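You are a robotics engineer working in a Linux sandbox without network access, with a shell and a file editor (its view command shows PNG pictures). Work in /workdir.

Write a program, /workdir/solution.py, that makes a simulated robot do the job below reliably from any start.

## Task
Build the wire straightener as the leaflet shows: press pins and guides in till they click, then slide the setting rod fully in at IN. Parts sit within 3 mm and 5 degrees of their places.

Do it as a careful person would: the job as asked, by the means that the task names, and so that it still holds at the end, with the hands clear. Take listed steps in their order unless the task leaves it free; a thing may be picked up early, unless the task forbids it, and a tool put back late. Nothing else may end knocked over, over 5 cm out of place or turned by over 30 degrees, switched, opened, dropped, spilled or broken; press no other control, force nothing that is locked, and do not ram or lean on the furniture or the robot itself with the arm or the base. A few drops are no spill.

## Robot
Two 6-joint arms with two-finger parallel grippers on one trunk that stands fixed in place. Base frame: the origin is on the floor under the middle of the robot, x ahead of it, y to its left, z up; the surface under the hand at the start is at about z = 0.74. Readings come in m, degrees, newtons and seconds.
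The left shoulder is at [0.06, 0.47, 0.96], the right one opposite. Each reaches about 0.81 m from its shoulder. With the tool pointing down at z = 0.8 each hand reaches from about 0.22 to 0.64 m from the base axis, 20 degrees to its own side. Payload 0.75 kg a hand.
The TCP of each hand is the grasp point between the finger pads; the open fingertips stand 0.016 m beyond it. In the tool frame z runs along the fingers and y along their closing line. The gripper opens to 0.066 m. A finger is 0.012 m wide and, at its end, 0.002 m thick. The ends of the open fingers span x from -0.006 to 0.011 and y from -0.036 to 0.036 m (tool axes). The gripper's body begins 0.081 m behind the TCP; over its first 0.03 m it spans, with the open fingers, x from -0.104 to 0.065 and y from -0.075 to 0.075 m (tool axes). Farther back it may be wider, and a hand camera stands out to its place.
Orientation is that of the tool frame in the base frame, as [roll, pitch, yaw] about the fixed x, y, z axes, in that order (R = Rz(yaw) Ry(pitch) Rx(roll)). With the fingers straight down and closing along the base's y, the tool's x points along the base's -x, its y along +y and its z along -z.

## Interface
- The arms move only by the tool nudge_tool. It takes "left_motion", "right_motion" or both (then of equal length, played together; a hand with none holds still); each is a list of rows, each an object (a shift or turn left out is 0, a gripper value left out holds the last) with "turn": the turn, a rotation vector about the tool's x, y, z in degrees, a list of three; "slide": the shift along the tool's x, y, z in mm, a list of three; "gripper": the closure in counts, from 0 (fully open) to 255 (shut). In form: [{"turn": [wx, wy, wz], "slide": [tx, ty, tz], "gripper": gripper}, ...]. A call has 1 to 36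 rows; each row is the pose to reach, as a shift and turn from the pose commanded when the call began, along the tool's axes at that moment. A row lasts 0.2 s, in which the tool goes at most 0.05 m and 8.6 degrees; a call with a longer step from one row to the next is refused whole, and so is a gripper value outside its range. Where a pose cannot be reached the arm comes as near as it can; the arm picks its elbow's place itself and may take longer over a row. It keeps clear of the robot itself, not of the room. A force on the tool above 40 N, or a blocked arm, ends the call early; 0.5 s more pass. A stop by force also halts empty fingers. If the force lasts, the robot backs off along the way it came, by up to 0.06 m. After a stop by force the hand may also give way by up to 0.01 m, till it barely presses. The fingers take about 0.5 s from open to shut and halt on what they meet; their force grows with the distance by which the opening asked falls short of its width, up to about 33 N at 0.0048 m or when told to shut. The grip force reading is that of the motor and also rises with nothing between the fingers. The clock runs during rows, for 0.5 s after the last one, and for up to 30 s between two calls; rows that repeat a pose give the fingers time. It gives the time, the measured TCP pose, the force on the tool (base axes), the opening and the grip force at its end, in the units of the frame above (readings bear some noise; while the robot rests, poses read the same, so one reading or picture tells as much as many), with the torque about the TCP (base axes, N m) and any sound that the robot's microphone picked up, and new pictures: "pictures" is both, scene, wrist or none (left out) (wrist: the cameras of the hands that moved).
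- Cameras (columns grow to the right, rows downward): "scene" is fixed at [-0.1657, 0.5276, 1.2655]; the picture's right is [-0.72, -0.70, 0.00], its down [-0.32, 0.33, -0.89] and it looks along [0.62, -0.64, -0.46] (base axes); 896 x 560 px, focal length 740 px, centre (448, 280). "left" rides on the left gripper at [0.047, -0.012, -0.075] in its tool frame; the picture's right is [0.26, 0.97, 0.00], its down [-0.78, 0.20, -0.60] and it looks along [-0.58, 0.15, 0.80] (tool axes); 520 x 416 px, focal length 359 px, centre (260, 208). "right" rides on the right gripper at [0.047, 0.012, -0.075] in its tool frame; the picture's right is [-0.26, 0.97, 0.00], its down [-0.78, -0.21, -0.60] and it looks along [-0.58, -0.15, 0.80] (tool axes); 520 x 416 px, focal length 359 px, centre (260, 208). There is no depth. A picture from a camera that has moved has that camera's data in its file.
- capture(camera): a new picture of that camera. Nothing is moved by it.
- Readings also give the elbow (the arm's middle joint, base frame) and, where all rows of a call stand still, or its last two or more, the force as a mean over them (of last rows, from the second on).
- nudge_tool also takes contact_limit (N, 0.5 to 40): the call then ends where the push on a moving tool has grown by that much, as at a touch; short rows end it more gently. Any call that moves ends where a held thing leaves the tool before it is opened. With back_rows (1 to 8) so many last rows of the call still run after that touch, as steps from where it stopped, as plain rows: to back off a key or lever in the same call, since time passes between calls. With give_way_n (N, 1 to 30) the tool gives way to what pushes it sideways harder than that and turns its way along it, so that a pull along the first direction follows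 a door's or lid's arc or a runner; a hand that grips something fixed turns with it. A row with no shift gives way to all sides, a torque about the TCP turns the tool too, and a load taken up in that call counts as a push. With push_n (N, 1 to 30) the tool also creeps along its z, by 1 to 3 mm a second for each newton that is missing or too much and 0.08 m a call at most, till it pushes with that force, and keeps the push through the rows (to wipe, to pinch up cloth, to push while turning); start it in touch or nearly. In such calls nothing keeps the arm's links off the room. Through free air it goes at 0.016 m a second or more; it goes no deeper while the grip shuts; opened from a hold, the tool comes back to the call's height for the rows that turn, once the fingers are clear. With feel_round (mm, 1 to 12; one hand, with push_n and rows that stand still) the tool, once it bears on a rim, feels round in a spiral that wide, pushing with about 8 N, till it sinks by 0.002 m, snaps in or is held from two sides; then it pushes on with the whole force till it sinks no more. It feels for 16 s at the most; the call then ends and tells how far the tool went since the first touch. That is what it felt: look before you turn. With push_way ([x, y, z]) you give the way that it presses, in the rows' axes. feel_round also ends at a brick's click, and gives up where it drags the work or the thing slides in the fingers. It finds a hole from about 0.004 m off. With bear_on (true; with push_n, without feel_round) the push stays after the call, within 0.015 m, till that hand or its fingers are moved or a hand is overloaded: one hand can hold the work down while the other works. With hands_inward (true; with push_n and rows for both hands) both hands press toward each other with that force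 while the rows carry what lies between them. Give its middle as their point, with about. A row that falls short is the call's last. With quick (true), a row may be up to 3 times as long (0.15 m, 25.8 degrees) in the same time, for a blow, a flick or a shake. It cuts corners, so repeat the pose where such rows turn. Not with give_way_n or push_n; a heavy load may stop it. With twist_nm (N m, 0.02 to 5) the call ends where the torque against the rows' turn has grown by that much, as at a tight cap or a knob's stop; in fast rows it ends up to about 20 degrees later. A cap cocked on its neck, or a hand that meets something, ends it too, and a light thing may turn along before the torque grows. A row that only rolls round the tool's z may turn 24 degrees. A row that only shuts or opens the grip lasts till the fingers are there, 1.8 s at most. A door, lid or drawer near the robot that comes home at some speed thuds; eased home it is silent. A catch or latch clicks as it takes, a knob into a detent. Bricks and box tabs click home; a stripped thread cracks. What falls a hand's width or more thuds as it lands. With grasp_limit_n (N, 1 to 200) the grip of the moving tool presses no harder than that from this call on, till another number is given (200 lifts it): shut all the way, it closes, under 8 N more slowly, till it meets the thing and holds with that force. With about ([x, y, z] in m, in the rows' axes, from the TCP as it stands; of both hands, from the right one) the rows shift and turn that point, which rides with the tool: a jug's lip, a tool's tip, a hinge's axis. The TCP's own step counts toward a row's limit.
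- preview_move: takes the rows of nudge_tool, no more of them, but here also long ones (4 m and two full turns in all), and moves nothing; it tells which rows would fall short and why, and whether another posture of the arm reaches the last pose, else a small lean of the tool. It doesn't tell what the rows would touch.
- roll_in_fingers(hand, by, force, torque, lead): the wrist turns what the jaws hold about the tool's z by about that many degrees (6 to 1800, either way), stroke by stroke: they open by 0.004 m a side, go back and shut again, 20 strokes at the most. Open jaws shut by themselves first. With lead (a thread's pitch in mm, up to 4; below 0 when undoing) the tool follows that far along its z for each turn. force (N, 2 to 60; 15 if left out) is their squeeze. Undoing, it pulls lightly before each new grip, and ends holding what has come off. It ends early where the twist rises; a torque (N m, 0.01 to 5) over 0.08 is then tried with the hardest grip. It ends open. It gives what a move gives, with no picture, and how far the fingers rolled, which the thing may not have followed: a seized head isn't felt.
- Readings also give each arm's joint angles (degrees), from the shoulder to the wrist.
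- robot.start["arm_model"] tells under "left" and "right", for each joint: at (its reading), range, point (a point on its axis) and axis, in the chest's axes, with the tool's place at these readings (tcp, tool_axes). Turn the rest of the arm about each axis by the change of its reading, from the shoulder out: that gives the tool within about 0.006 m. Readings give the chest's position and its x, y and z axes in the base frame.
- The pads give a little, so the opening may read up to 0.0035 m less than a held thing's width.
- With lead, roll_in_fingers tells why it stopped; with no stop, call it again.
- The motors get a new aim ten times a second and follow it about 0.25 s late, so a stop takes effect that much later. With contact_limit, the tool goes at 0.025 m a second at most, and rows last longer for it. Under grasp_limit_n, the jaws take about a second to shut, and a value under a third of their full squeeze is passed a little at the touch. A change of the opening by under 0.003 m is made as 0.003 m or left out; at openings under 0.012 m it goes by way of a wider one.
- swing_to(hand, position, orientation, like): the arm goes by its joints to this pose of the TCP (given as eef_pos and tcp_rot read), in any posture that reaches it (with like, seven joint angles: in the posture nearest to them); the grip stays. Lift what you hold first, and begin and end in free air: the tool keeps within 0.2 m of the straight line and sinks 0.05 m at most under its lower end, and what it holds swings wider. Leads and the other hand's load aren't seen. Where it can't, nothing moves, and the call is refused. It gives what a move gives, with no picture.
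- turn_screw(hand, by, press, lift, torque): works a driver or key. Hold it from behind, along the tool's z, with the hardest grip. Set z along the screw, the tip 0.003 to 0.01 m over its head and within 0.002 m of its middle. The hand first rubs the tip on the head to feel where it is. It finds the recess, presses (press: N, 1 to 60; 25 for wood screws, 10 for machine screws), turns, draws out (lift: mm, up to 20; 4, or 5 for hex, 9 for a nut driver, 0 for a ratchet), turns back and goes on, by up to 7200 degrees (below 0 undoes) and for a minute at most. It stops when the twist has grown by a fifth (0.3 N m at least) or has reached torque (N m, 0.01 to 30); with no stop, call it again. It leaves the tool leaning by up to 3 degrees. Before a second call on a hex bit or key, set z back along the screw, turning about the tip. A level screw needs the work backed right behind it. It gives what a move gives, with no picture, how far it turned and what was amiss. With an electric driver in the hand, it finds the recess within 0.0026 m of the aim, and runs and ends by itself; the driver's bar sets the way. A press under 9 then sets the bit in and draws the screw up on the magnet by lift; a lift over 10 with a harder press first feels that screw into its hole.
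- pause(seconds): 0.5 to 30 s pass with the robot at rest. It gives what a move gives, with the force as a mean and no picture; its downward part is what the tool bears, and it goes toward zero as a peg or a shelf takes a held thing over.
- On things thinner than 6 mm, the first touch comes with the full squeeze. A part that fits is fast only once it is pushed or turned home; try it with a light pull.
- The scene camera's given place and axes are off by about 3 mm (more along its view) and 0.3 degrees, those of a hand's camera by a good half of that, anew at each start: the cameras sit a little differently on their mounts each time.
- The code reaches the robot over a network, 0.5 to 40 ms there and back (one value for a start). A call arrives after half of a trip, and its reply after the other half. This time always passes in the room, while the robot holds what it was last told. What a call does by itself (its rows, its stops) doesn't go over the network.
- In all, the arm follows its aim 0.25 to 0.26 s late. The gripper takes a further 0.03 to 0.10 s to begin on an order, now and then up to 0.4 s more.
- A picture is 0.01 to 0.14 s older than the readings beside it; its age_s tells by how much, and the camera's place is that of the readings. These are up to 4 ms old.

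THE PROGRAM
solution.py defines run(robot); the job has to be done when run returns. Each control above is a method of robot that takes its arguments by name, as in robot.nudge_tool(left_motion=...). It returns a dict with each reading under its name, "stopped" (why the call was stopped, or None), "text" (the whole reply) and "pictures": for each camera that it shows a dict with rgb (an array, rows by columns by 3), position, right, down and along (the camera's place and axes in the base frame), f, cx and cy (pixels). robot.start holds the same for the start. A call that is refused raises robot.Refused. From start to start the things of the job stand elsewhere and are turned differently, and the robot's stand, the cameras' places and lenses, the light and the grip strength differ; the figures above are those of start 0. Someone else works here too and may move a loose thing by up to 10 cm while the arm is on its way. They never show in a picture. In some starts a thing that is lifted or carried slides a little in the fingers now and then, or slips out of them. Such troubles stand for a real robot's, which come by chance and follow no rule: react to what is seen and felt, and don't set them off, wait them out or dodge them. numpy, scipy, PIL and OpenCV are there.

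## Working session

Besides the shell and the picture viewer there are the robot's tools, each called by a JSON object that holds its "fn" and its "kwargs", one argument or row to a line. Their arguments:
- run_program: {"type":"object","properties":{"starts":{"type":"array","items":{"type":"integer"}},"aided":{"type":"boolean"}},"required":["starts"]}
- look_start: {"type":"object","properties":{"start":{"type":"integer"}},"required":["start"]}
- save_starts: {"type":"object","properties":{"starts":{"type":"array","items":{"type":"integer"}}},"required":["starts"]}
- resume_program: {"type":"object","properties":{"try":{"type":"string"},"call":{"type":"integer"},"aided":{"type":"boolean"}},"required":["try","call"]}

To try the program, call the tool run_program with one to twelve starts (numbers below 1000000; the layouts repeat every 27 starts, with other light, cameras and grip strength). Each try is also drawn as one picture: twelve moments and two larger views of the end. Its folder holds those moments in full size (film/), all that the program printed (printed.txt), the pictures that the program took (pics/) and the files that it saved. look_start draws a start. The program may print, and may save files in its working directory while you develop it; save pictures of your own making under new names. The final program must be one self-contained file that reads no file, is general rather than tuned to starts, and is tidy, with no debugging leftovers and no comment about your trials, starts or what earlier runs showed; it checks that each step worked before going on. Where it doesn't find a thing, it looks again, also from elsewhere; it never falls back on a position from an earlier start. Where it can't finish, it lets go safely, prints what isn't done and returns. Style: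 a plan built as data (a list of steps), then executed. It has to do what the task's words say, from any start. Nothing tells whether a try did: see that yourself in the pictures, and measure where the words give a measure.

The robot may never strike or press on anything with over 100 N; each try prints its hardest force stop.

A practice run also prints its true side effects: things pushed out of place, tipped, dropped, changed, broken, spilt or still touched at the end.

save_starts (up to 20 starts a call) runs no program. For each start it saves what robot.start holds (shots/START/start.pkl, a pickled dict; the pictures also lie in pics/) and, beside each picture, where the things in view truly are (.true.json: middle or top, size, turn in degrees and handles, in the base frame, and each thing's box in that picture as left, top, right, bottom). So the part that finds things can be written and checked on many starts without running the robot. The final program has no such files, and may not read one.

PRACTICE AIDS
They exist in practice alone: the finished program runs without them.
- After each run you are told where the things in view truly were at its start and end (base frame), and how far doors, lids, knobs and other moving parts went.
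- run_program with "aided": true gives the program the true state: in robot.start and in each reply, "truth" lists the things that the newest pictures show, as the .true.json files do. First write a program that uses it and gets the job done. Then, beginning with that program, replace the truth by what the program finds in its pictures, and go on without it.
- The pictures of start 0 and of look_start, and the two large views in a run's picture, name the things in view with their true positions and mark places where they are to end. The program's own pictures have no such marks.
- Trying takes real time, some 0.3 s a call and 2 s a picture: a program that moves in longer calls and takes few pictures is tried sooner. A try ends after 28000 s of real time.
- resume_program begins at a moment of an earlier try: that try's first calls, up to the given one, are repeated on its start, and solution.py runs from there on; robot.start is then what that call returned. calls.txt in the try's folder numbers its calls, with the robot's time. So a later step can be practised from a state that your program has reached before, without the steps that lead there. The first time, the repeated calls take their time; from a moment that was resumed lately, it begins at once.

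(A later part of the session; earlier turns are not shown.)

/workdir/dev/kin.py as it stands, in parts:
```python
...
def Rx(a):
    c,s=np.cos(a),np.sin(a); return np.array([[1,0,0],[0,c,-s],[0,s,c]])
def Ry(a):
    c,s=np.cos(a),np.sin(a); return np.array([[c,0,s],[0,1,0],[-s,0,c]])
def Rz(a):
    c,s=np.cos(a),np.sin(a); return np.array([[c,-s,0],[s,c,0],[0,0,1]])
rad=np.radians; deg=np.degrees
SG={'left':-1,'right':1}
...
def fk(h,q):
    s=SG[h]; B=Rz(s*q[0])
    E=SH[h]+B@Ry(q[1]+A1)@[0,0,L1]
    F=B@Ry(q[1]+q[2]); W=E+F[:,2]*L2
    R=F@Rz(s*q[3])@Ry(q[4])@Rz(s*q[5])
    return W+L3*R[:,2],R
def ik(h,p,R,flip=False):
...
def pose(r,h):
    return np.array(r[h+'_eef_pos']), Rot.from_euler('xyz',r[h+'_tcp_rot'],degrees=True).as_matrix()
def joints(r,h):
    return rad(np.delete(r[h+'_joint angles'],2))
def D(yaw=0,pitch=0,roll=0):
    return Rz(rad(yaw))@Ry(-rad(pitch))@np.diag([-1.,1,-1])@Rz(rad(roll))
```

View /workdir/dbg/a.png

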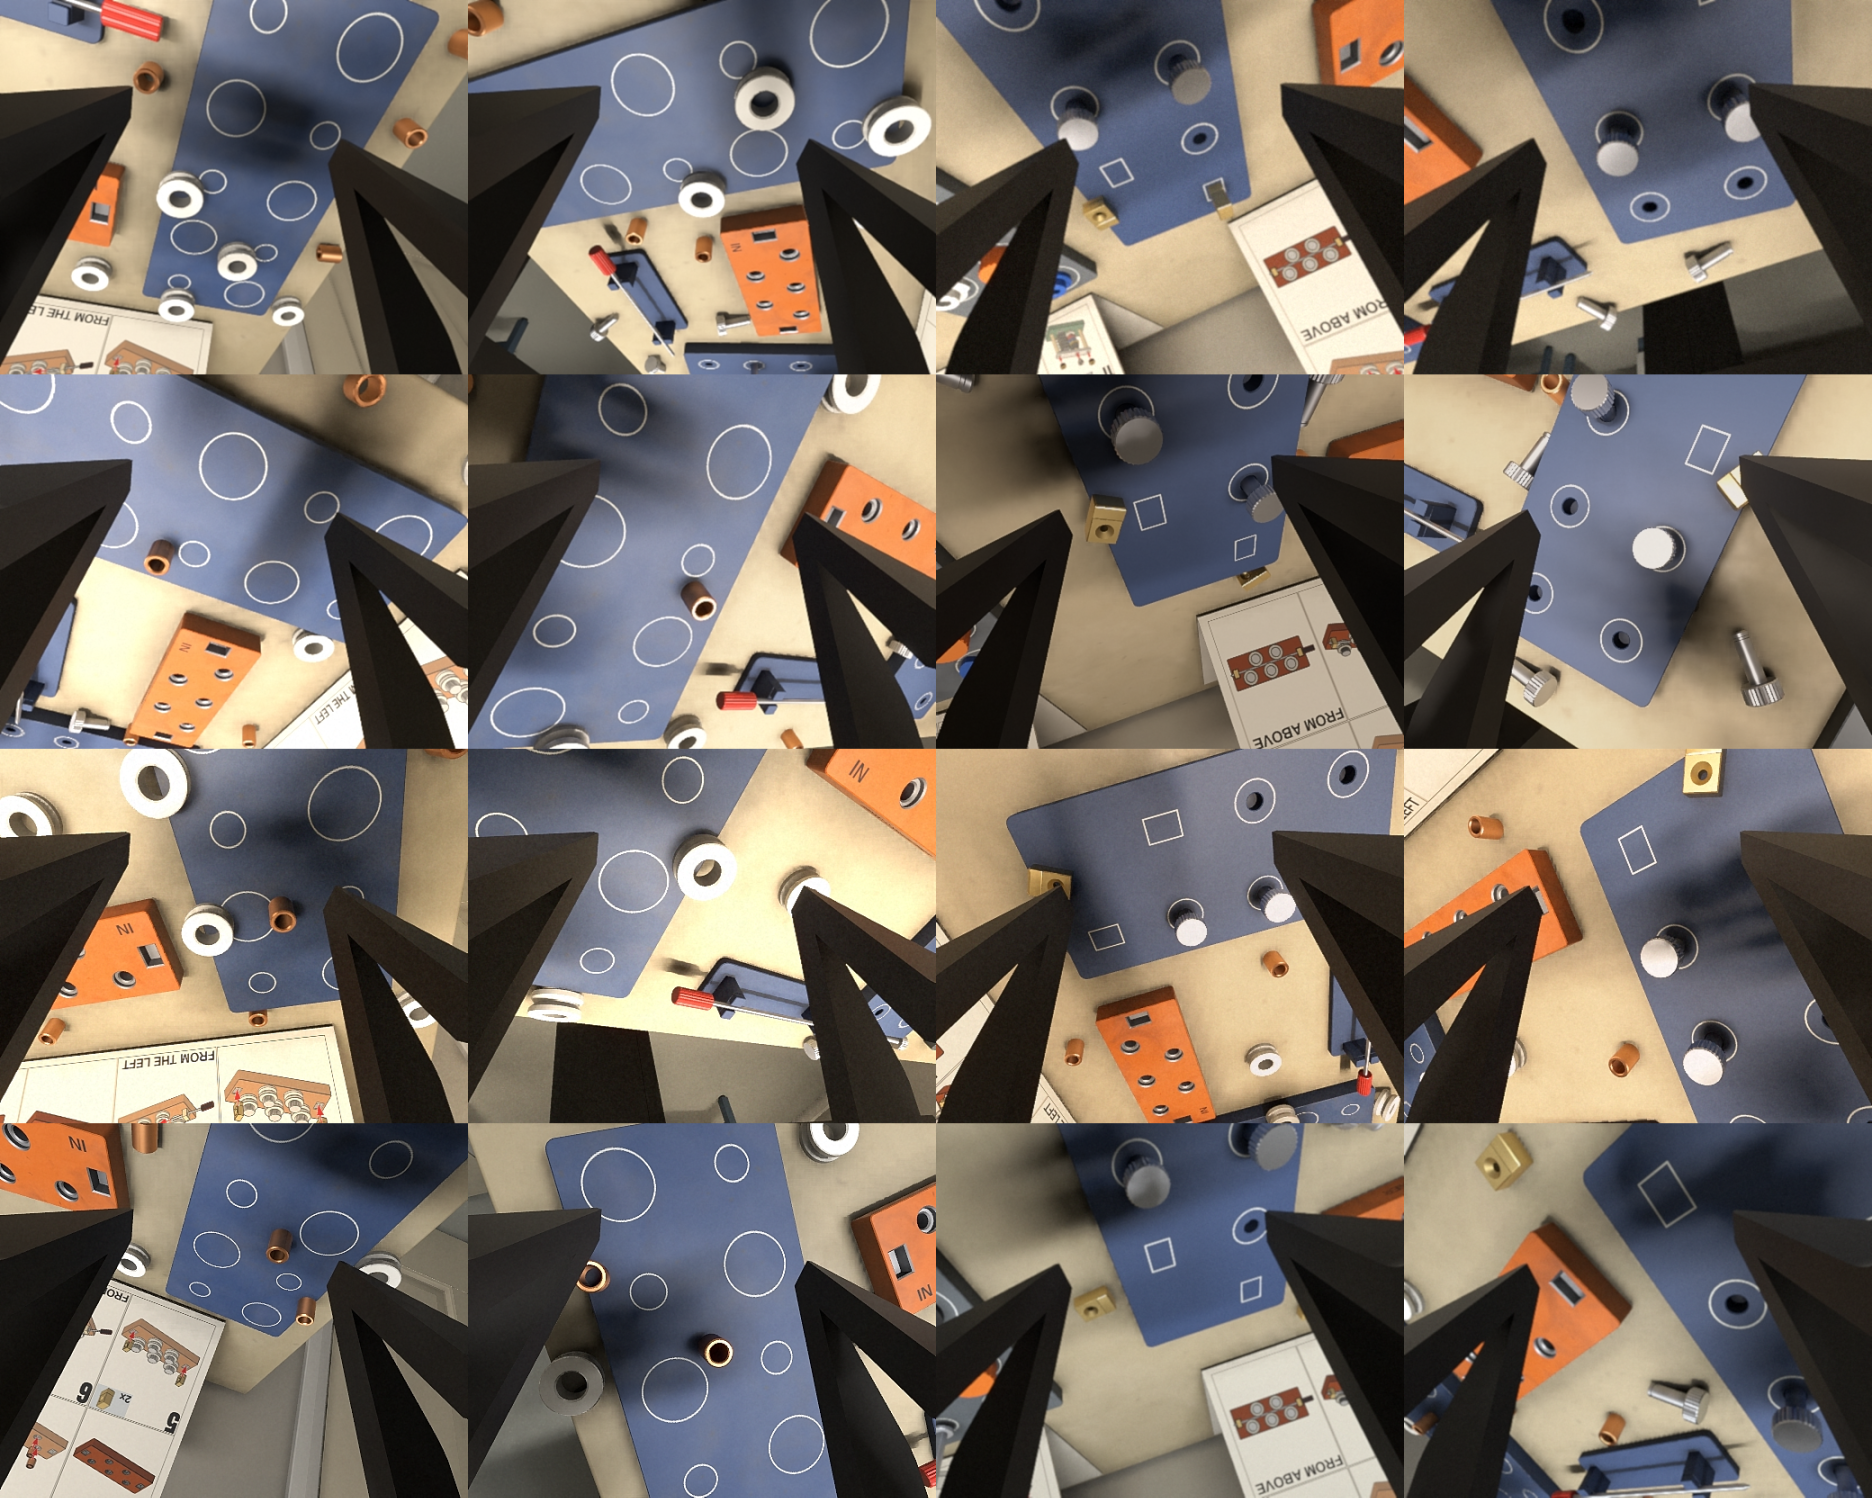

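```bash
cd /workdir; cat > dev/cal0.py <<'EOF'
import sys; sys.path.insert(0,'/workdir/dev')
from kin import *
import pickle, cv2
from scipy.optimize import least_squares
def circ(c,r,n):
    a=np.arange(n)*2*np.pi/n
    return np.c_[c[0]+r*np.cos(a),c[1]+r*np.sin(a),0*a],np.c_[-np.sin(a),np.cos(a),0*a]
def rect(c,a,b,n):
    t=np.linspace(-.7,.7,n);o=np.ones(n);z=0*o
    P=np.vstack([np.c_[t*a,o*b,z],np.c_[t*a,-o*b,z],np.c_[o*a,t*b,z],np.c_[-o*a,t*b,z]])+[c[0],c[1],0]
    return P,np.vstack([np.c_[o,z,z]]*2+[np.c_[z,o,z]]*2)
def cat(L): return np.vstack([l[0] for l in L]),np.vstack([l[1] for l in L])
G0=np.array([.06,.033,.020,.011,.062,.033,.014,.012,.009])
def tray(k,G=G0):
    if k==0: return cat([circ((i*G[0],j*G[1]),G[2] if (i%2==0)==(j>0) else G[3],24) for i in range(-2,3) for j in(-1,1)])
    return cat([circ((i*G[4],j*G[5]),G[6],24) for i,j in((.5,1),(-.5,1),(-1.5,1),(-.5,-1),(-1.5,-1))]+[rect((i*G[4],j*G[5]),G[7],G[8],5) for i,j in((1.5,1),(.5,-1))])
def place(M,x):
    R=Rz(x[2]); return M[0]@R.T+[x[0],x[1],.756],M[1]@R.T
def cam(p): return p['position'],np.c_[p['right'],p['down'],p['along']],p['f'],np.array([p['cx']-.5,p['cy']-.5])
def proj(c,P):
    Q=(P-c[0])@c[1]; return Q[...,:2]/np.maximum(Q[...,2:],1e-3)*c[2]+c[3]
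def ridge(rgb):
    f=cv2.GaussianBlur(rgb.astype('f4'),(0,0),.8)
    g=np.log(f[...,0]+8)
    k=np.ones((7,7),'u1')
    th=g-cv2.morphologyEx(g,cv2.MORPH_OPEN,k)
    o=np.dstack([cv2.morphologyEx(f[...,i],cv2.MORPH_OPEN,k) for i in range(3)])
    blue=np.log((o[...,2]+5)/(o[...,0]+5))>0.15
    return (np.minimum(th,.8)*blue).astype('f4'),g
def samp(im,uv):
    sh=uv.shape[:-1]; u=uv.reshape(-1,sh[-1],2).astype('f4')
    return cv2.remap(im,u[...,0],u[...,1],cv2.INTER_LINEAR).reshape(sh)
def measure(rd,g,c,P,T,w):
    uv=proj(c,P); t=proj(c,P+T*1e-4)-uv; t/=np.linalg.norm(t,axis=1,keepdims=True)+1e-12; n=np.c_[t[:,1],-t[:,0]]
    s=np.arange(-w,w+.01,.5); pr=samp(rd,uv[:,None]+s[None,:,None]*n[:,None])
    pr=cv2.GaussianBlur(pr,(0,1),2,sigmaY=0.01)
    i=np.clip(pr.argmax(1),1,len(s)-2); k=np.arange(len(P)); a,b,d=pr[k,i-1],pr[k,i],pr[k,i+1]
    off=s[i]+.25*(a-d)/np.minimum(a-2*b+d,-1e-6)
    ok=(b>.2)&(b>=a)&(b>=d)
    return ok,uv+off[:,None]*n,n
def moved(c,x,piv):
    R=Rot.from_rotvec(x[3:]).as_matrix(); return (piv+R@(c[0]-piv)+x[:3],R@c[1],c[2],c[3])
def process(s,d):
    L=pickle.load(open(d+'/log.pkl','rb'))
    y0=[t for t in L[0]['truth'] if 'rod' in t['name']][0]['centre'][1]+.002
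    sc=L[0]['pictures']['scene']; c=cam(sc); X=[]
    rd=sum(ridge(l['pictures']['scene']['rgb'])[0] for l in L if 'scene' in l['pictures'])/5; rb=cv2.GaussianBlur(rd,(0,0),1.5)
    for k in(0,1):
        M=tray(k); best=(0,)
        for a in rad(np.arange(-30,31,2)):
            P,_=place(M,[0,0,a]); g=np.stack(np.meshgrid(np.arange(.40,.54,.003),y0+(.19 if k==0 else -.19)+np.arange(-.06,.06,.003),[0]),-1).reshape(-1,1,3)
            v=samp(rb,proj(c,P+g)).mean(1); i=v.argmax()
            if v[i]>best[0]: best=(v[i],np.r_[g[i,0,:2],a])
        x=best[1]
        for w in(3,2):
            ok,q,n=measure(rd*2,None,c,*place(M,x),w)
            x=least_squares(lambda x:((proj(c,place(M,x)[0])-q)*n).sum(1)[ok],x,loss='cauchy',f_scale=.5).x
        X.append(x)
    print(s,np.round(X,4).tolist())
    P,T=cat([place(tray(k),X[k]) for k in(0,1)])
    out=[]
    for i,l in enumerate(L):
        for h in('left','right'):
            c=cam(l['pictures'][h]); rd,g=ridge(l['pictures'][h]['rgb']); rb=cv2.GaussianBlur(rd,(0,0),4)
            piv,Rm=pose(l,h); cands=[]
            for rz in rad([-4,-2,0,2,4]):
              for dz in(-.012,0,.012):
                c1=(c[0]+c[1][:,2]*dz,c[1]@Rz(rz),c[2],c[3])
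                for rx in rad(np.arange(-7,7.1,.7)):
                    Rs=np.array([c1[1]@Rx(rx)@Ry(ry) for ry in rad(np.arange(-7,7.1,.7))])
                    Q=(P[::2]-c1[0])@Rs; uv=Q[...,:2]/np.maximum(Q[...,2:],1e-3)*c[2]+c[3]
                    v=samp(rb,uv).sum(1); j=v.argmax(); cands.append((v[j],(c1[0],Rs[j],c[2],c[3])))
            best=None
            for _,c1 in sorted(cands,key=lambda t:-t[0])[:4]:
                for w in(10,7,4,2.5,2.5):
                    ok,q,n=measure(rd,g,c1,P,T,w)
                    if ok.sum()<20: break
                    r=least_squares(lambda x:np.r_[((proj(moved(c1,x,piv),P[ok])-q[ok])*n[ok]).sum(1),x*[30,30,30,5,5,5]],np.zeros(6),loss='cauchy',f_scale=w/6)
                    c1=moved(c1,r.x,piv)
                else:
                    k=(abs(r.fun[:-6])<.7).sum()
                    if best is None or k>best[0]: best=(k,c1,np.median(abs(r.fun[:-6])),ok,q,n)
            if best and best[0]>50:
                c1=best[1]; E=c1[1]@c[1].T
                out.append(dict(i=i,h=h,c=c1,c0=c,q=joints(l,h),pose=(piv,Rm),ok=best[3],uv=best[4],n=best[5],k=best[0],med=best[2],F=l[h+'_ft_force'],T=l[h+'_ft_torque']))
    pickle.dump((X,out),open(f'dbg/cal{s}.pkl','wb'))
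if __name__=='__main__':
    for s in sys.argv[1:]: process(int(s),f'runs/005_start{s}')
EOF
export OMP_NUM_THREADS=1 OPENBLAS_NUM_THREADS=1; time (python3 dev/cal0.py 6 9 & python3 dev/cal0.py 14 21; wait)
python3 -c "
import sys; sys.path.insert(0,'dev')
from cal0 import *
X,out=pickle.load(open('dbg/cal9.pkl','rb'))
for o in sorted(out,key=lambda o:o['h']):
    c1,c=o['c'],o['c0'];piv,Rm=o['pose'];E=c1[1]@c[1].T
    dp=c1[0]+E@(piv-c[0])-piv; B=Rz(SG[o['h']]*o['q'][0])
    print(o['h'][0],o['i'],o['k'],'%.2f'%o['med'],deg(o['q']).round(),(B.T@dp*1000).round(1),(B.T@Rot.from_matrix(E).as_rotvec(degrees=True)).round(1))
"
```

```text
14 [[0.4904, 0.1842, -0.0012], [0.4746, -0.1956, -0.0012]]
21 [[0.4531, 0.2088, -0.0395], [0.4241, -0.1899, 0.0009]]
6 [[0.4951, 0.2316, 0.0009], [0.5126, -0.1745, -0.1696]]
9 [[0.4866, 0.184, 0.0044], [0.4746, -0.1952, 0.0019]]
l 0 121 0.46 [51. 14. 84.  0. 83. 51.] [ 4.7 -4.8  8.1] [-0.9  1.2  2.5]
l 1 67 0.37 [40. 38. 73. -3. 62. 74.] [ 2.2 -5.5  3.5] [-0.9  1.   2.7]
l 2 85 0.41 [ 50.  20. 107. -12.  41.  45.] [ 0.5 -5.5  3.5] [-1.   0.4  2.5]
l 3 74 0.41 [ 29.  34.  79.  -0.  69. -54.] [-3.6 -4.2  2.4] [ 0.1 -0.3  3.1]
l 5 78 0.41 [40. 27. 93.  0. 59. 40.] [-0.8 -4.1  5.6] [-1.3  0.5  2.7]
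l 6 60 0.50 [ 26.  41.  66.   1.  72. -53.] [-4.7 -3.4  3.2] [ 0.2 -0.5  2.9]
l 7 70 0.33 [ 30.  47.  52.  -2.  89. -54.] [-4.9 -4.4  2.7] [ 0.6 -0.9  2.9]
l 9 80 0.37 [50. 31. 90. -5. 49. 56.] [ 1.3 -5.5  3.5] [-1.1  0.4  2.6]
l 10 63 0.34 [ 34.  27.  94.   0.  62. -49.] [-0.3 -1.2  1.9] [-0.9  0.2  2.6]
l 11 89 0.39 [43. 27. 85. -4. 76.  6.] [ 2.1 -3.8  5.7] [-0.4  1.1  2.4]
l 12 101 0.40 [49. 36. 75.  2. 81. 48.] [ 3.6 -5.6  5.1] [-0.3  1.   2.6]
l 13 79 0.36 [38. 28. 86. -2. 77. -8.] [ 0.  -1.6  6.1] [-0.8  0.7  2.1]
l 14 76 0.38 [36. 32. 78.  3. 78. 32.] [ 0.3 -2.7  6.6] [-1.   1.1  2.3]
l 16 109 0.50 [ 43.   8. 121.  -3.  40.  21.] [-1.7 -3.9  5.2] [-1.5  0.5  2.7]
l 17 70 0.35 [ 36.  27.  95.  -1.  53. -74.] [-0.9 -4.5  1.5] [-0.2 -0.1  2.9]
l 18 104 0.31 [ 35.  32.  83.  -3.  52. -63.] [-2.2 -1.7  2.5] [-0.7  0.1  2.6]
l 20 92 0.31 [  28.   34.   76.    1.   69. -120.] [ 0.9 -2.7  3. ] [-0.3  0.5  2.4]
l 21 62 0.35 [ 29.  32.  89.  -3.  54. -95.] [-2.1 -2.5  1. ] [-0.9 -0.3  2.5]
l 22 72 0.45 [  28.   31.   92.    8.   34. -149.] [ 1.6 -1.7  1.3] [-1.4  0.9  2.2]
l 26 53 0.44 [ 41.  12. 118. -27.  19. -99.] [-0.  -3.2  1.1] [-1.3 -0.3  2.9]
r 0 78 0.51 [52. 17. 78.  0. 86. 52.] [2.8 6.9 0.5] [-0.7 -2.2 -2. ]
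r 1 62 0.31 [ 36.  13. 123.  25.  26.   1.] [-1.5  2.   1.7] [-1.5 -1.8 -3. ]
r 2 105 0.32 [ 40.  18. 111.   2.  48.  -6.] [ 0.1  5.8 -0.4] [-1.  -2.4 -2.1]
r 6 52 0.38 [ 50.  19. 109. -11.  32.  67.] [-0.2  8.1  8.6] [ 1.4 -2.2 -1.4]
r 9 51 0.66 [49. 27. 90.  0. 65. 45.] [1.9 6.7 0.5] [-0.9 -2.1 -1.9]
r 12 63 0.48 [ 36.  30.  81.   0.  69. -12.] [-0.7  7.   0. ] [-1.6 -2.8 -2. ]
r 15 61 0.53 [44. 31. 87.  1. 71. 55.] [-0.   4.4 -1.7] [-1.  -2.7 -1.7]
r 16 94 0.27 [ 39.  34.  77.   0.  72. -24.] [ 0.2  5.  -0.4] [-0.9 -2.4 -1.9]
r 17 104 0.31 [ 36.  14. 110.   0.  58. -36.] [-0.8  5.5 -0.5] [-0.9 -2.5 -1.9]
r 18 112 0.25 [ 26.  31.  91.   4.  34. -93.] [-2.8  3.3  6.4] [-0.1 -2.4 -1.8]
r 19 120 0.27 [ 29.  20. 111.  -6.  24. -96.] [-3.4  4.5  4.7] [ 0.6 -2.6 -1.2]
r 20 100 0.28 [  32.   12.  122.   10.   27. -107.] [-3.9  3.9  2.5] [-0.2 -2.5 -2.1]
r 21 52 0.32 [  33.   23.  100.    2.   34. -131.] [-3.3  4.   2.3] [ 0.5 -2.3 -1.7]
r 22 51 0.24 [  27.   62.   27.   -4.  102. -171.] [-1.5  0.7  1. ] [-0.4 -3.3 -1.8]
r 23 59 0.44 [  26.   40.   76.   -2.   53. -138.] [-1.6  2.2  1.7] [ 0.4 -2.5 -1.7]
r 25 65 0.28 [  25.   55.   42.    2.   90. -130.] [-0.9  2.3 -1.3] [-0.5 -2.3 -1.9]
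real	1m33.083s
user	2m52.384s
sys	0m5.852s
```

```bash
cd /workdir; cat > dev/cal1.py <<'EOF'
from cal0 import *
from scipy.sparse import lil_matrix
def ba(s,G,kk=0,w=2.5,free=True):
    X,out=pickle.load(open(f'dbg/cal{s}.pkl','rb')); L=pickle.load(open(f'runs/005_start{s}/log.pkl','rb'))
    out=[o for o in out if o['h']=='left'] if free=='left' else out
    for it in range(2):
        P,T=cat([place(tray(k,G),X[k]) for k in(0,1)])
        for o in out:
            rd,g=ridge(L[o['i']]['pictures'][o['h']]['rgb']); o['ok'],o['uv'],o['n']=measure(rd,g,o['c'],P,T,5 if it==0 else 2.5)
        def res(x):
            G1=G+x[:9]*1e-3; G1[0]=.06; X1=[X[0],X[1]+x[9:12]*1e-3]
            P,T=cat([place(tray(k,G1),X1[k]) for k in(0,1)]); r=[]
            for j,o in enumerate(out):
                c=moved(o['c'],x[14+6*j:20+6*j]*1e-3,o['pose'][0]); ok=o['ok']
                uv=proj(c,P[ok])-c[3]; uv=uv*(1+x[13]*1e-3+x[12]*1e-3*((uv/c[2])**2).sum(1,keepdims=True))+c[3]
                r.append(((uv-o['uv'][ok])*o['n'][ok]).sum(1))
            return np.r_[np.concatenate(r),x[:14]*.01]
        n=14+6*len(out); x=np.zeros(n)
        for _ in range(6):
            r=res(x); J=np.zeros((len(r),n)); idx=np.cumsum([0]+[o['ok'].sum() for o in out])
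            for k in range(14):
                d=np.zeros(n); d[k]=.01; J[:,k]=(res(x+d)-r)/.01
            for k in range(6):
                d=np.zeros(n); d[14+k::6]=.01; dr=(res(x+d)-r)/.01
                for j in range(len(out)): J[idx[j]:idx[j+1],14+6*j+k]=dr[idx[j]:idx[j+1]]
            W=1/(1+(r/.4)**2); x-=np.linalg.solve(J.T@(J*W[:,None])+1e-6*np.eye(n),J.T@(W*r))
        G=G+x[:9]*1e-3; G[0]=.06; X=[X[0],X[1]+x[9:12]*1e-3]
        for j,o in enumerate(out): o['c']=moved(o['c'],x[14+6*j:20+6*j]*1e-3,o['pose'][0]); o['med']=np.median(abs(r[idx[j]:idx[j+1]]))
    print(s,(G*1000).round(2),'k1,f',x[12:14].round(1),np.median(abs(r)))
    pickle.dump((X,out),open(f'dbg/calb{s}.pkl','wb'))
for s in(6,9,14,21): ba(s,G0.copy())
EOF
export OMP_NUM_THREADS=1 OPENBLAS_NUM_THREADS=1; time python3 dev/cal1.py
```

```text
6 [60.   32.98 19.23 10.18 61.91 32.94 13.17 11.37  8.23] k1,f [ 1.5 -2.2] 0.10015099490005441
9 [60.   32.98 19.23 10.18 62.04 33.04 13.21 11.34  8.26] k1,f [ 1.  -0.4] 0.08704630767374864
14 [60.   32.95 19.22 10.18 62.04 33.13 13.09 11.19  8.29] k1,f [ 0.1 -0.8] 0.08856312668691808
21 [60.   32.98 19.23 10.18 61.86 32.96 13.2  11.31  8.24] k1,f [ 0.1 -1.4] 0.0914646641855241
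real	0m14.699s
user	0m13.840s
sys	0m0.812s
```

```bash
cd /workdir; sed -i 's/^G0=.*/G0=np.array([.06,.033,.01923,.01018,.062,.033,.0132,.0113,.00825])/' dev/cal0.py; export OMP_NUM_THREADS=1 OPENBLAS_NUM_THREADS=1; (python3 dev/cal0.py 6 9 & python3 dev/cal0.py 14 21; wait) >/dev/null; python3 dev/cal1.py
cat > dev/cal2.py <<'EOF'
from cal0 import *
np.set_printoptions(linewidth=200,suppress=True)
MOUNT={}
for h in('left','right'):
    ps=[];Rs=[]
    for s in range(27):
        d=pickle.load(open(f'shots/{s}/start.pkl','rb')); p,R=pose(d,h); c=cam(d['pictures'][h]); ps.append(R.T@(c[0]-p)); Rs.append(R.T@c[1])
    m=Rot.from_matrix(Rs).mean(); MOUNT[h]=(np.mean(ps,0),m.as_matrix())
    if __name__=='__main__': print(h,np.mean(ps,0)*1000,np.std(ps,0)*1000,(m.inv()*Rot.from_matrix(Rs)).as_rotvec(degrees=True).std(0),m.as_matrix().T.round(4).tolist())
def frames(h,q):
    s=SG[h]; B=Rz(s*q[0]); E=SH[h]+B@Ry(q[1]+A1)@[0,0,L1]; F=B@Ry(q[1]+q[2]); W=E+F[:,2]*L2
    F5=F@Rz(s*q[3]); R=F5@Ry(q[4])@Rz(s*q[5])
    ax=np.array([[0,0,s],B[:,1],B[:,1],s*F[:,2],F5[:,1],s*R[:,2]]); pt=np.array([SH[h],SH[h],E,W,W,W])
    return ax,pt,E,W,R
def grav(h,q):
    ax,pt,E,W,R=frames(h,q)
    ms=[(.8,SH[h]*.3+E*.7,1),(.3,E*.5+W*.5,2),(.4,E*.2+W*.8,3),(.12,W+R[:,2]*.045,4),(.65,W+R[:,2]*.095-R[:,0]*.015,5)]
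    t=np.zeros(6)
    for m,c,k in ms:
        t[:k+1]+=(np.cross(c-pt[:k+1],[0,0,-9.81*m])*ax[:k+1]).sum(1)
    return t
def true_cam(o,x,mount):
    h=o['h']; p,R=o['pose']; q=ik(h,p,R,o['q'][4]<0); tau=o['tau']
    dq=x['dq']*.01+x['c']*.01*tau+x['b']*.01*np.tanh(tau/.03)+x['gain']*.01*(q-rad([40,25,85,0,65,0]))+x['dir']*.01*o['dir']
    p,R=fk(h,q+dq)
    Eb=Rot.from_rotvec(x['base'][3:]*.01).as_matrix(); c0=np.array([.48,0,.756]); p=c0+Eb@(p-c0)+x['base'][:3]*.001; R=Eb@R
    return p+R@(mount[0]+x['m'][:3]*.001),R@Rot.from_rotvec(x['m'][3:]*.01).as_matrix()@mount[1]
def fit(s,h,pri,show=False):
    X,out=pickle.load(open(f'dbg/calb{s}.pkl','rb')); L=pickle.load(open(f'runs/005_start{s}/log.pkl','rb'))
    out=[o for o in out if o['h']==h and o['med']<.2 and o['k']>70]
    P,T=cat([place(tray(k),X[k]) for k in(0,1)])
    for o in out:
        o['tau']=grav(h,o['q']); o['dir']=np.sign(o['q']-joints(L[max(o['i']-1,0)],h))
        f=lambda x:((proj(moved(o['c'],x*[.001,.001,.001,.01,.01,.01],o['pose'][0]),P[o['ok']])-o['uv'][o['ok']])*o['n'][o['ok']]).sum(1)
        r=f(np.zeros(6)); J=np.array([(f(e*.01)-r)/.01 for e in np.eye(6)]).T[abs(r)<.5]
        C=np.linalg.inv(J.T@J)*.3**2; o['sd']=np.sqrt(np.diag(C)); o['W']=np.linalg.cholesky(np.linalg.inv(C+np.diag([.3]*3+[.2]*3)**2)).T
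    keys=['dq','c','b','gain','dir','base','m']; sd=np.concatenate([np.broadcast_to(pri.get(k,0),6) for k in keys])
    def errs(z):
        x=dict(zip(keys,(z*sd).reshape(-1,6))); E=[]
        for o in out:
            p,R=true_cam(o,x,MOUNT[h]); piv=o['pose'][0]; Er=R@o['c'][1].T
            E.append(np.r_[(p+Er@(piv-o['c'][0])-piv)*1000,Rot.from_matrix(Er).as_rotvec()*100])
        return np.array(E)
    z=least_squares(lambda z:np.r_[np.concatenate([o['W']@e for o,e in zip(out,errs(z))]),z],np.zeros(len(sd)),max_nfev=8)
    E=errs(z.x); print(s,h,len(out),'cost %.0f'%z.cost,np.sqrt((E**2).mean(0)).round(2),'|',np.mean([o['sd'] for o in out],0).round(2))
    if show: print('   ',{k:v.round(1).tolist() for k,v in zip(keys,(z.x*sd).reshape(-1,6)) if k in pri})
    return out,E
if __name__=='__main__':
  B=[3,3,3,.5,.5,.5]
  for pri in (dict(dq=5,base=B,m=[1,1,1,.2,.2,.2]),dict(dq=5,base=B,c=[0,1,1,3,3,3],b=[0,0,0,1,1,1],m=[1,1,1,.2,.2,.2]),dict(dq=5,base=B,c=[0,1,1,3,3,3],b=[0,0,0,1,1,1],dir=.5,m=[1,1,1,.2,.2,.2]),dict(dq=5,base=[10,10,10,3,3,3],c=[0,1,1,3,3,3],b=[0,0,0,1,1,1],gain=2,dir=.5,m=[3,3,3,2,2,2])):
    print(list(pri))
    for s in(6,9,14,21):
        for h in('left','right'): fit(s,h,pri,'gain' in pri)
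EOF
python3 dev/cal2.py
```

```text
6 [60.   32.98 19.23 10.18 61.89 32.94 13.17 11.37  8.24] k1,f [ 1.1 -1.7] 0.09573283281494958
9 [60.   32.98 19.23 10.17 62.03 33.03 13.21 11.36  8.26] k1,f [ 1.  -0.4] 0.08643078584130043
14 [60.   32.95 19.22 10.18 62.02 32.99 13.19 11.31  8.26] k1,f [ 0.3 -0. ] 0.08630758605474179
21 [60.   32.97 19.23 10.18 61.87 32.97 13.2  11.32  8.24] k1,f [-0.4 -1. ] 0.09027379160172308
left [ 47.42323317 -12.2493891  -76.37873327] [1.15363736 1.1005979  0.18963675] [0.05302703 0.05519085 0.06489813] [[0.2561, 0.9667, 0.0005], [-0.7757, 0.2058, -0.5967], [-0.5769, 0.1524, 0.8025]]
right [ 47.04873768  12.57254073 -75.74545509] [0.66650908 0.63344882 0.1474689 ] [0.0641936  0.04523084 0.06919214] [[-0.2559, 0.9667, 0.0002], [-0.7757, -0.2052, -0.5968], [-0.5769, -0.1529, 0.8024]]
['dq', 'base', 'm']
6 left 26 cost 26 [0.16 0.22 0.16 0.15 0.09 0.07] | [0.1  0.13 0.12 0.1  0.07 0.03]
6 right 21 cost 12 [0.1  0.17 0.18 0.07 0.09 0.07] | [0.12 0.12 0.19 0.08 0.11 0.04]
9 left 27 cost 18 [0.14 0.13 0.14 0.09 0.1  0.06] | [0.09 0.11 0.12 0.08 0.07 0.03]
9 right 25 cost 21 [0.18 0.13 0.23 0.12 0.1  0.06] | [0.11 0.13 0.16 0.1  0.1  0.04]
14 left 19 cost 21 [0.19 0.18 0.19 0.11 0.13 0.08] | [0.12 0.17 0.23 0.11 0.12 0.05]
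14 right 5 cost 5 [0.17 0.12 0.26 0.12 0.11 0.08] | [0.2  0.2  0.43 0.11 0.13 0.05]
21 left 27 cost 21 [0.12 0.16 0.17 0.13 0.08 0.09] | [0.09 0.15 0.13 0.11 0.08 0.03]
21 right 23 cost 17 [0.13 0.19 0.18 0.07 0.08 0.07] | [0.15 0.15 0.19 0.09 0.11 0.04]
['dq', 'base', 'c', 'b', 'm']
6 left 26 cost 24 [0.14 0.22 0.16 0.15 0.08 0.07] | [0.1  0.13 0.12 0.1  0.07 0.03]
6 right 21 cost 11 [0.09 0.16 0.16 0.08 0.08 0.06] | [0.12 0.12 0.19 0.08 0.11 0.04]
9 left 27 cost 16 [0.14 0.14 0.13 0.08 0.1  0.07] | [0.09 0.11 0.12 0.08 0.07 0.03]
9 right 25 cost 21 [0.18 0.12 0.22 0.11 0.11 0.06] | [0.11 0.13 0.16 0.1  0.1  0.04]
14 left 19 cost 19 [0.17 0.19 0.19 0.11 0.13 0.08] | [0.12 0.17 0.23 0.11 0.12 0.05]
14 right 5 cost 4 [0.16 0.13 0.22 0.07 0.13 0.06] | [0.2  0.2  0.43 0.11 0.13 0.05]
21 left 27 cost 20 [0.11 0.16 0.17 0.13 0.08 0.09] | [0.09 0.15 0.13 0.11 0.08 0.03]
21 right 23 cost 16 [0.12 0.16 0.16 0.07 0.08 0.06] | [0.15 0.15 0.19 0.09 0.11 0.04]
['dq', 'base', 'c', 'b', 'dir', 'm']
6 left 26 cost 23 [0.13 0.21 0.16 0.15 0.08 0.06] | [0.1  0.13 0.12 0.1  0.07 0.03]
6 right 21 cost 10 [0.08 0.16 0.16 0.08 0.08 0.06] | [0.12 0.12 0.19 0.08 0.11 0.04]
9 left 27 cost 16 [0.14 0.14 0.13 0.08 0.1  0.07] | [0.09 0.11 0.12 0.08 0.07 0.03]
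9 right 25 cost 19 [0.17 0.11 0.2  0.11 0.11 0.06] | [0.11 0.13 0.16 0.1  0.1  0.04]
14 left 19 cost 18 [0.14 0.19 0.2  0.12 0.13 0.07] | [0.12 0.17 0.23 0.11 0.12 0.05]
14 right 5 cost 3 [0.12 0.14 0.27 0.06 0.14 0.04] | [0.2  0.2  0.43 0.11 0.13 0.05]
21 left 27 cost 19 [0.11 0.17 0.14 0.13 0.08 0.09] | [0.09 0.15 0.13 0.11 0.08 0.03]
21 right 23 cost 16 [0.12 0.16 0.15 0.07 0.08 0.06] | [0.15 0.15 0.19 0.09 0.11 0.04]
['dq', 'base', 'c', 'b', 'gain', 'dir', 'm']
6 left 26 cost 16 [0.12 0.2  0.15 0.14 0.07 0.06] | [0.1  0.13 0.12 0.1  0.07 0.03]
    {'dq': [-1.7, 0.8, 0.5, 2.8, 2.3, -5.1], 'c': [0.0, -0.1, -0.1, -0.0, -0.5, 0.1], 'b': [0.0, 0.0, -0.0, 0.0, 0.0, 0.0], 'gain': [-0.3, 0.2, -0.1, -0.0, -0.2, -0.0], 'dir': [-0.0, 0.0, 0.0, 0.0, 0.0, 0.0], 'base': [7.2, -5.2, 2.8, -0.4, -0.3, -0.5], 'm': [-0.1, -0.4, -0.3, -0.2, 0.1, 0.9]}
6 right 21 cost 7 [0.1  0.16 0.11 0.07 0.08 0.06] | [0.12 0.12 0.19 0.08 0.11 0.04]
    {'dq': [-0.9, -0.8, 0.6, 1.3, -0.5, 3.5], 'c': [0.0, 0.1, -0.1, -1.1, -0.3, 0.0], 'b': [-0.0, -0.0, -0.0, 0.1, 0.0, -0.0], 'gain': [-0.0, -0.5, -0.2, -0.0, -0.1, -0.0], 'dir': [-0.0, -0.0, -0.0, 0.0, 0.0, -0.0], 'base': [1.1, -1.3, -1.1, 0.1, -0.0, 0.6], 'm': [-0.9, -1.4, 0.8, -0.0, 0.0, 0.8]}
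9 left 27 cost 11 [0.14 0.13 0.12 0.09 0.09 0.06] | [0.09 0.11 0.12 0.08 0.07 0.03]
    {'dq': [0.1, -0.4, 0.3, 0.5, 0.7, 3.2], 'c': [0.0, -0.0, -0.2, 0.6, 0.9, -0.0], 'b': [-0.0, 0.0, 0.0, -0.0, -0.0, 0.0], 'gain': [0.1, 0.0, -0.2, -0.1, 0.1, -0.0], 'dir': [0.0, 0.0, 0.0, 0.0, 0.0, 0.0], 'base': [-1.3, -0.6, -2.2, -0.3, 0.7, 0.7], 'm': [0.1, -0.4, -1.5, -0.1, 0.3, -0.4]}
9 right 25 cost 13 [0.16 0.11 0.19 0.11 0.11 0.06] | [0.11 0.13 0.16 0.1  0.1  0.04]
    {'dq': [0.8, 0.9, 0.7, -0.5, -5.0, 3.6], 'c': [0.0, -0.1, 0.0, -0.1, -0.1, 0.0], 'b': [-0.0, 0.0, -0.0, 0.0, 0.0, 0.0], 'gain': [-0.0, 0.2, 0.1, -0.0, 0.1, 0.0], 'dir': [0.0, 0.0, 0.0, 0.0, -0.0, 0.0], 'base': [-5.1, -4.7, 4.2, -0.1, -0.8, -0.1], 'm': [-1.6, 0.8, 0.1, 0.2, 0.1, 0.3]}
14 left 19 cost 10 [0.12 0.16 0.19 0.1  0.11 0.07] | [0.12 0.17 0.23 0.11 0.12 0.05]
    {'dq': [-1.0, -1.8, 0.1, 3.0, 4.4, -0.9], 'c': [0.0, 0.1, -0.3, -0.5, 0.2, 0.0], 'b': [-0.0, -0.0, -0.0, 0.0, 0.0, -0.0], 'gain': [0.1, -0.4, -0.3, -0.1, -0.1, -0.0], 'dir': [0.0, -0.0, 0.0, -0.0, 0.0, -0.0], 'base': [2.1, -0.8, -6.1, -0.6, 1.3, -0.3], 'm': [-0.1, 0.4, -2.0, -0.2, 0.4, 0.1]}
14 right 5 cost 2 [0.1  0.12 0.19 0.06 0.07 0.03] | [0.2  0.2  0.43 0.11 0.13 0.05]
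    {'dq': [-1.0, -0.3, 0.2, 4.0, -3.5, 0.7], 'c': [0.0, -0.0, 0.1, -0.1, -0.2, 0.0], 'b': [-0.0, -0.0, 0.0, -0.2, 0.0, 0.2], 'gain': [0.2, -0.1, 0.1, 0.3, 0.2, 0.0], 'dir': [-0.0, -0.1, -0.1, -0.0, 0.0, 0.1], 'base': [-3.9, -4.3, 1.8, 0.2, -0.1, -0.3], 'm': [-0.3, 0.4, -0.1, -0.1, 0.4, 0.0]}
21 left 27 cost 13 [0.11 0.17 0.13 0.12 0.07 0.07] | [0.09 0.15 0.13 0.11 0.08 0.03]
    {'dq': [0.6, 0.8, 0.7, -5.4, 2.2, 1.3], 'c': [-0.0, -0.1, 0.1, 0.2, 0.6, -0.3], 'b': [0.0, -0.0, 0.0, 0.0, -0.0, -0.0], 'gain': [0.0, 0.4, -0.0, 0.2, 0.2, -0.1], 'dir': [-0.0, -0.0, 0.0, 0.0, 0.0, 0.0], 'base': [1.7, 0.6, 1.0, 0.5, -0.7, -1.2], 'm': [-0.2, -0.7, -0.8, -0.0, 0.1, -0.1]}
21 right 23 cost 8 [0.12 0.14 0.16 0.06 0.07 0.05] | [0.15 0.15 0.19 0.09 0.11 0.04]
    {'dq': [-0.6, -1.4, -0.2, 4.5, -0.3, 1.3], 'c': [-0.0, 0.0, 0.0, -0.4, 0.0, -0.2], 'b': [0.0, -0.0, 0.0, -0.0, -0.0, 0.0], 'gain': [0.1, -0.2, -0.1, 0.0, -0.1, -0.0], 'dir': [-0.0, 0.0, 0.0, -0.0, 0.0, -0.0], 'base': [-0.7, 1.7, -4.3, 0.2, 0.9, -1.2], 'm': [0.8, 2.1, -1.4, 0.0, -0.3, -0.2]}
```

```bash
cd /workdir; cat > solution.py <<'EOF'
import sys; sys.path.insert(0,'/workdir/dev')
from kin import *
import pickle,time
def strip(r): return {k:v for k,v in r.items() if k not in('pictures',)}
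def run(robot):
    log=[]; cmd={}
    def swing(h,p,R):
        r=robot.swing_to(hand=h,position=list(p),orientation=Rot.from_matrix(R).as_euler('xyz',degrees=True).tolist())
        cmd[h]=(np.array(p),R); log.append(('swing',dict(cmd),strip(r))); return r
    def go(tag,paths,**kw):
        mo={}
        for h,P in paths.items():
            p0,R0=cmd[h]
            mo[h+'_motion']=[{'slide':(R0.T@(p-p0)*1000).tolist(),'turn':Rot.from_matrix(R0.T@R).as_rotvec(degrees=True).tolist()} for p,R in P]
            cmd[h]=P[-1]
        r=robot.nudge_tool(**mo,pictures='none',**kw); log.append((tag,dict(cmd),strip(r))); return r
    swing('left',[.5,.12,.86],D(-38,25)); swing('right',[.42,-.25,.86],D(30,0))
    for i in range(3): go('rest',{h:[cmd[h]] for h in cmd})
    q={h:ik(h,*cmd[h]) for h in cmd}
    for j in range(6):
        for d in [2]+[.1]*3+[0]+[-.15]*12+[0]+[.3]*5+[-2]+[0]:
            for h in q: q[h][j]+=rad(d)
            go(('j',j,d),{h:[fk(h,q[h])] for h in q})
    rng=np.random.default_rng(0)
    for i in range(30):
        P={}
        for h in q:
            p,R=cmd[h]; d=rng.normal(size=3)*.008 -(p-log[2][1][h][0])*.5; n=rng.integers(1,2)
            P[h]=[(p+d,R)]
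        go('rnd',P); go('rest',{h:[cmd[h]] for h in cmd})
    pickle.dump(log,open('log.pkl','wb'))
EOF
```

```text
(no output)
```

{"fn": "run_program", "kwargs": {
  "starts": [9]
}}

```text
start 9: the program ran to its end; ended at 155 s after 215 calls; force stops 0; side effects: none; picture: runs/006_start9/film.png
truly, at the start (base frame, m): orange straightener bed middle [0.54, -0.005, 0.751], turned -90.0 degrees; long bronze bush middle [0.535, 0.283, 0.75], turned 180.0 degrees; white grooved roller middle [0.617, 0.102, 0.747], turned 92.0 degrees; long bronze bush middle [0.318, -0.042, 0.75], turned -128.0 degrees; white grooved roller middle [0.339, 0.281, 0.747], turned 104.0 degrees; long bronze bush middle [0.469, 0.147, 0.766], turned 156.0 degrees; white grooved roller middle [0.343, 0.193, 0.763], turned 18.0 degrees; long bronze bush middle [0.634, -0.063, 0.75], turned 172.0 degrees; white grooved roller middle [0.634, 0.281, 0.747], turned 75.0 degrees; long bronze bush middle [0.511, -0.12, 0.75], turned -12.0 degrees; white grooved roller middle [0.332, 0.092, 0.747], turned -176.0 degrees; red-handled setting rod middle [0.394, -0.007, 0.77], turned 180.0 degrees; steel axle pin middle [0.322, -0.176, 0.749], turned 92.0 degrees; steel axle pin middle [0.404, -0.303, 0.749], turned 46.0 degrees; steel axle pin middle [0.463, -0.12, 0.749], turned -10.0 degrees; steel axle pin middle [0.444, -0.228, 0.764], turned -75.0 degrees
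truly, at the end (base frame, m): orange straightener bed middle [0.54, -0.005, 0.751], turned -90.0 degrees; long bronze bush middle [0.535, 0.283, 0.75], turned 180.0 degrees; white grooved roller middle [0.617, 0.102, 0.747], turned 92.0 degrees; long bronze bush middle [0.318, -0.042, 0.75], turned -128.0 degrees; white grooved roller middle [0.339, 0.281, 0.747], turned 104.0 degrees; long bronze bush middle [0.469, 0.147, 0.766], turned 156.0 degrees; white grooved roller middle [0.343, 0.193, 0.763], turned 18.0 degrees; long bronze bush middle [0.634, -0.063, 0.75], turned 172.0 degrees; white grooved roller middle [0.634, 0.281, 0.747], turned 75.0 degrees; long bronze bush middle [0.511, -0.12, 0.75], turned -12.0 degrees; white grooved roller middle [0.332, 0.092, 0.747], turned -176.0 degrees; red-handled setting rod middle [0.394, -0.007, 0.77], turned 180.0 degrees; steel axle pin middle [0.322, -0.176, 0.749], turned 92.0 degrees; steel axle pin middle [0.404, -0.303, 0.749], turned 46.0 degrees; steel axle pin middle [0.444, -0.228, 0.764], turned -75.0 degrees; steel axle pin middle [0.506, -0.162, 0.764], turned -120.0 degrees
```

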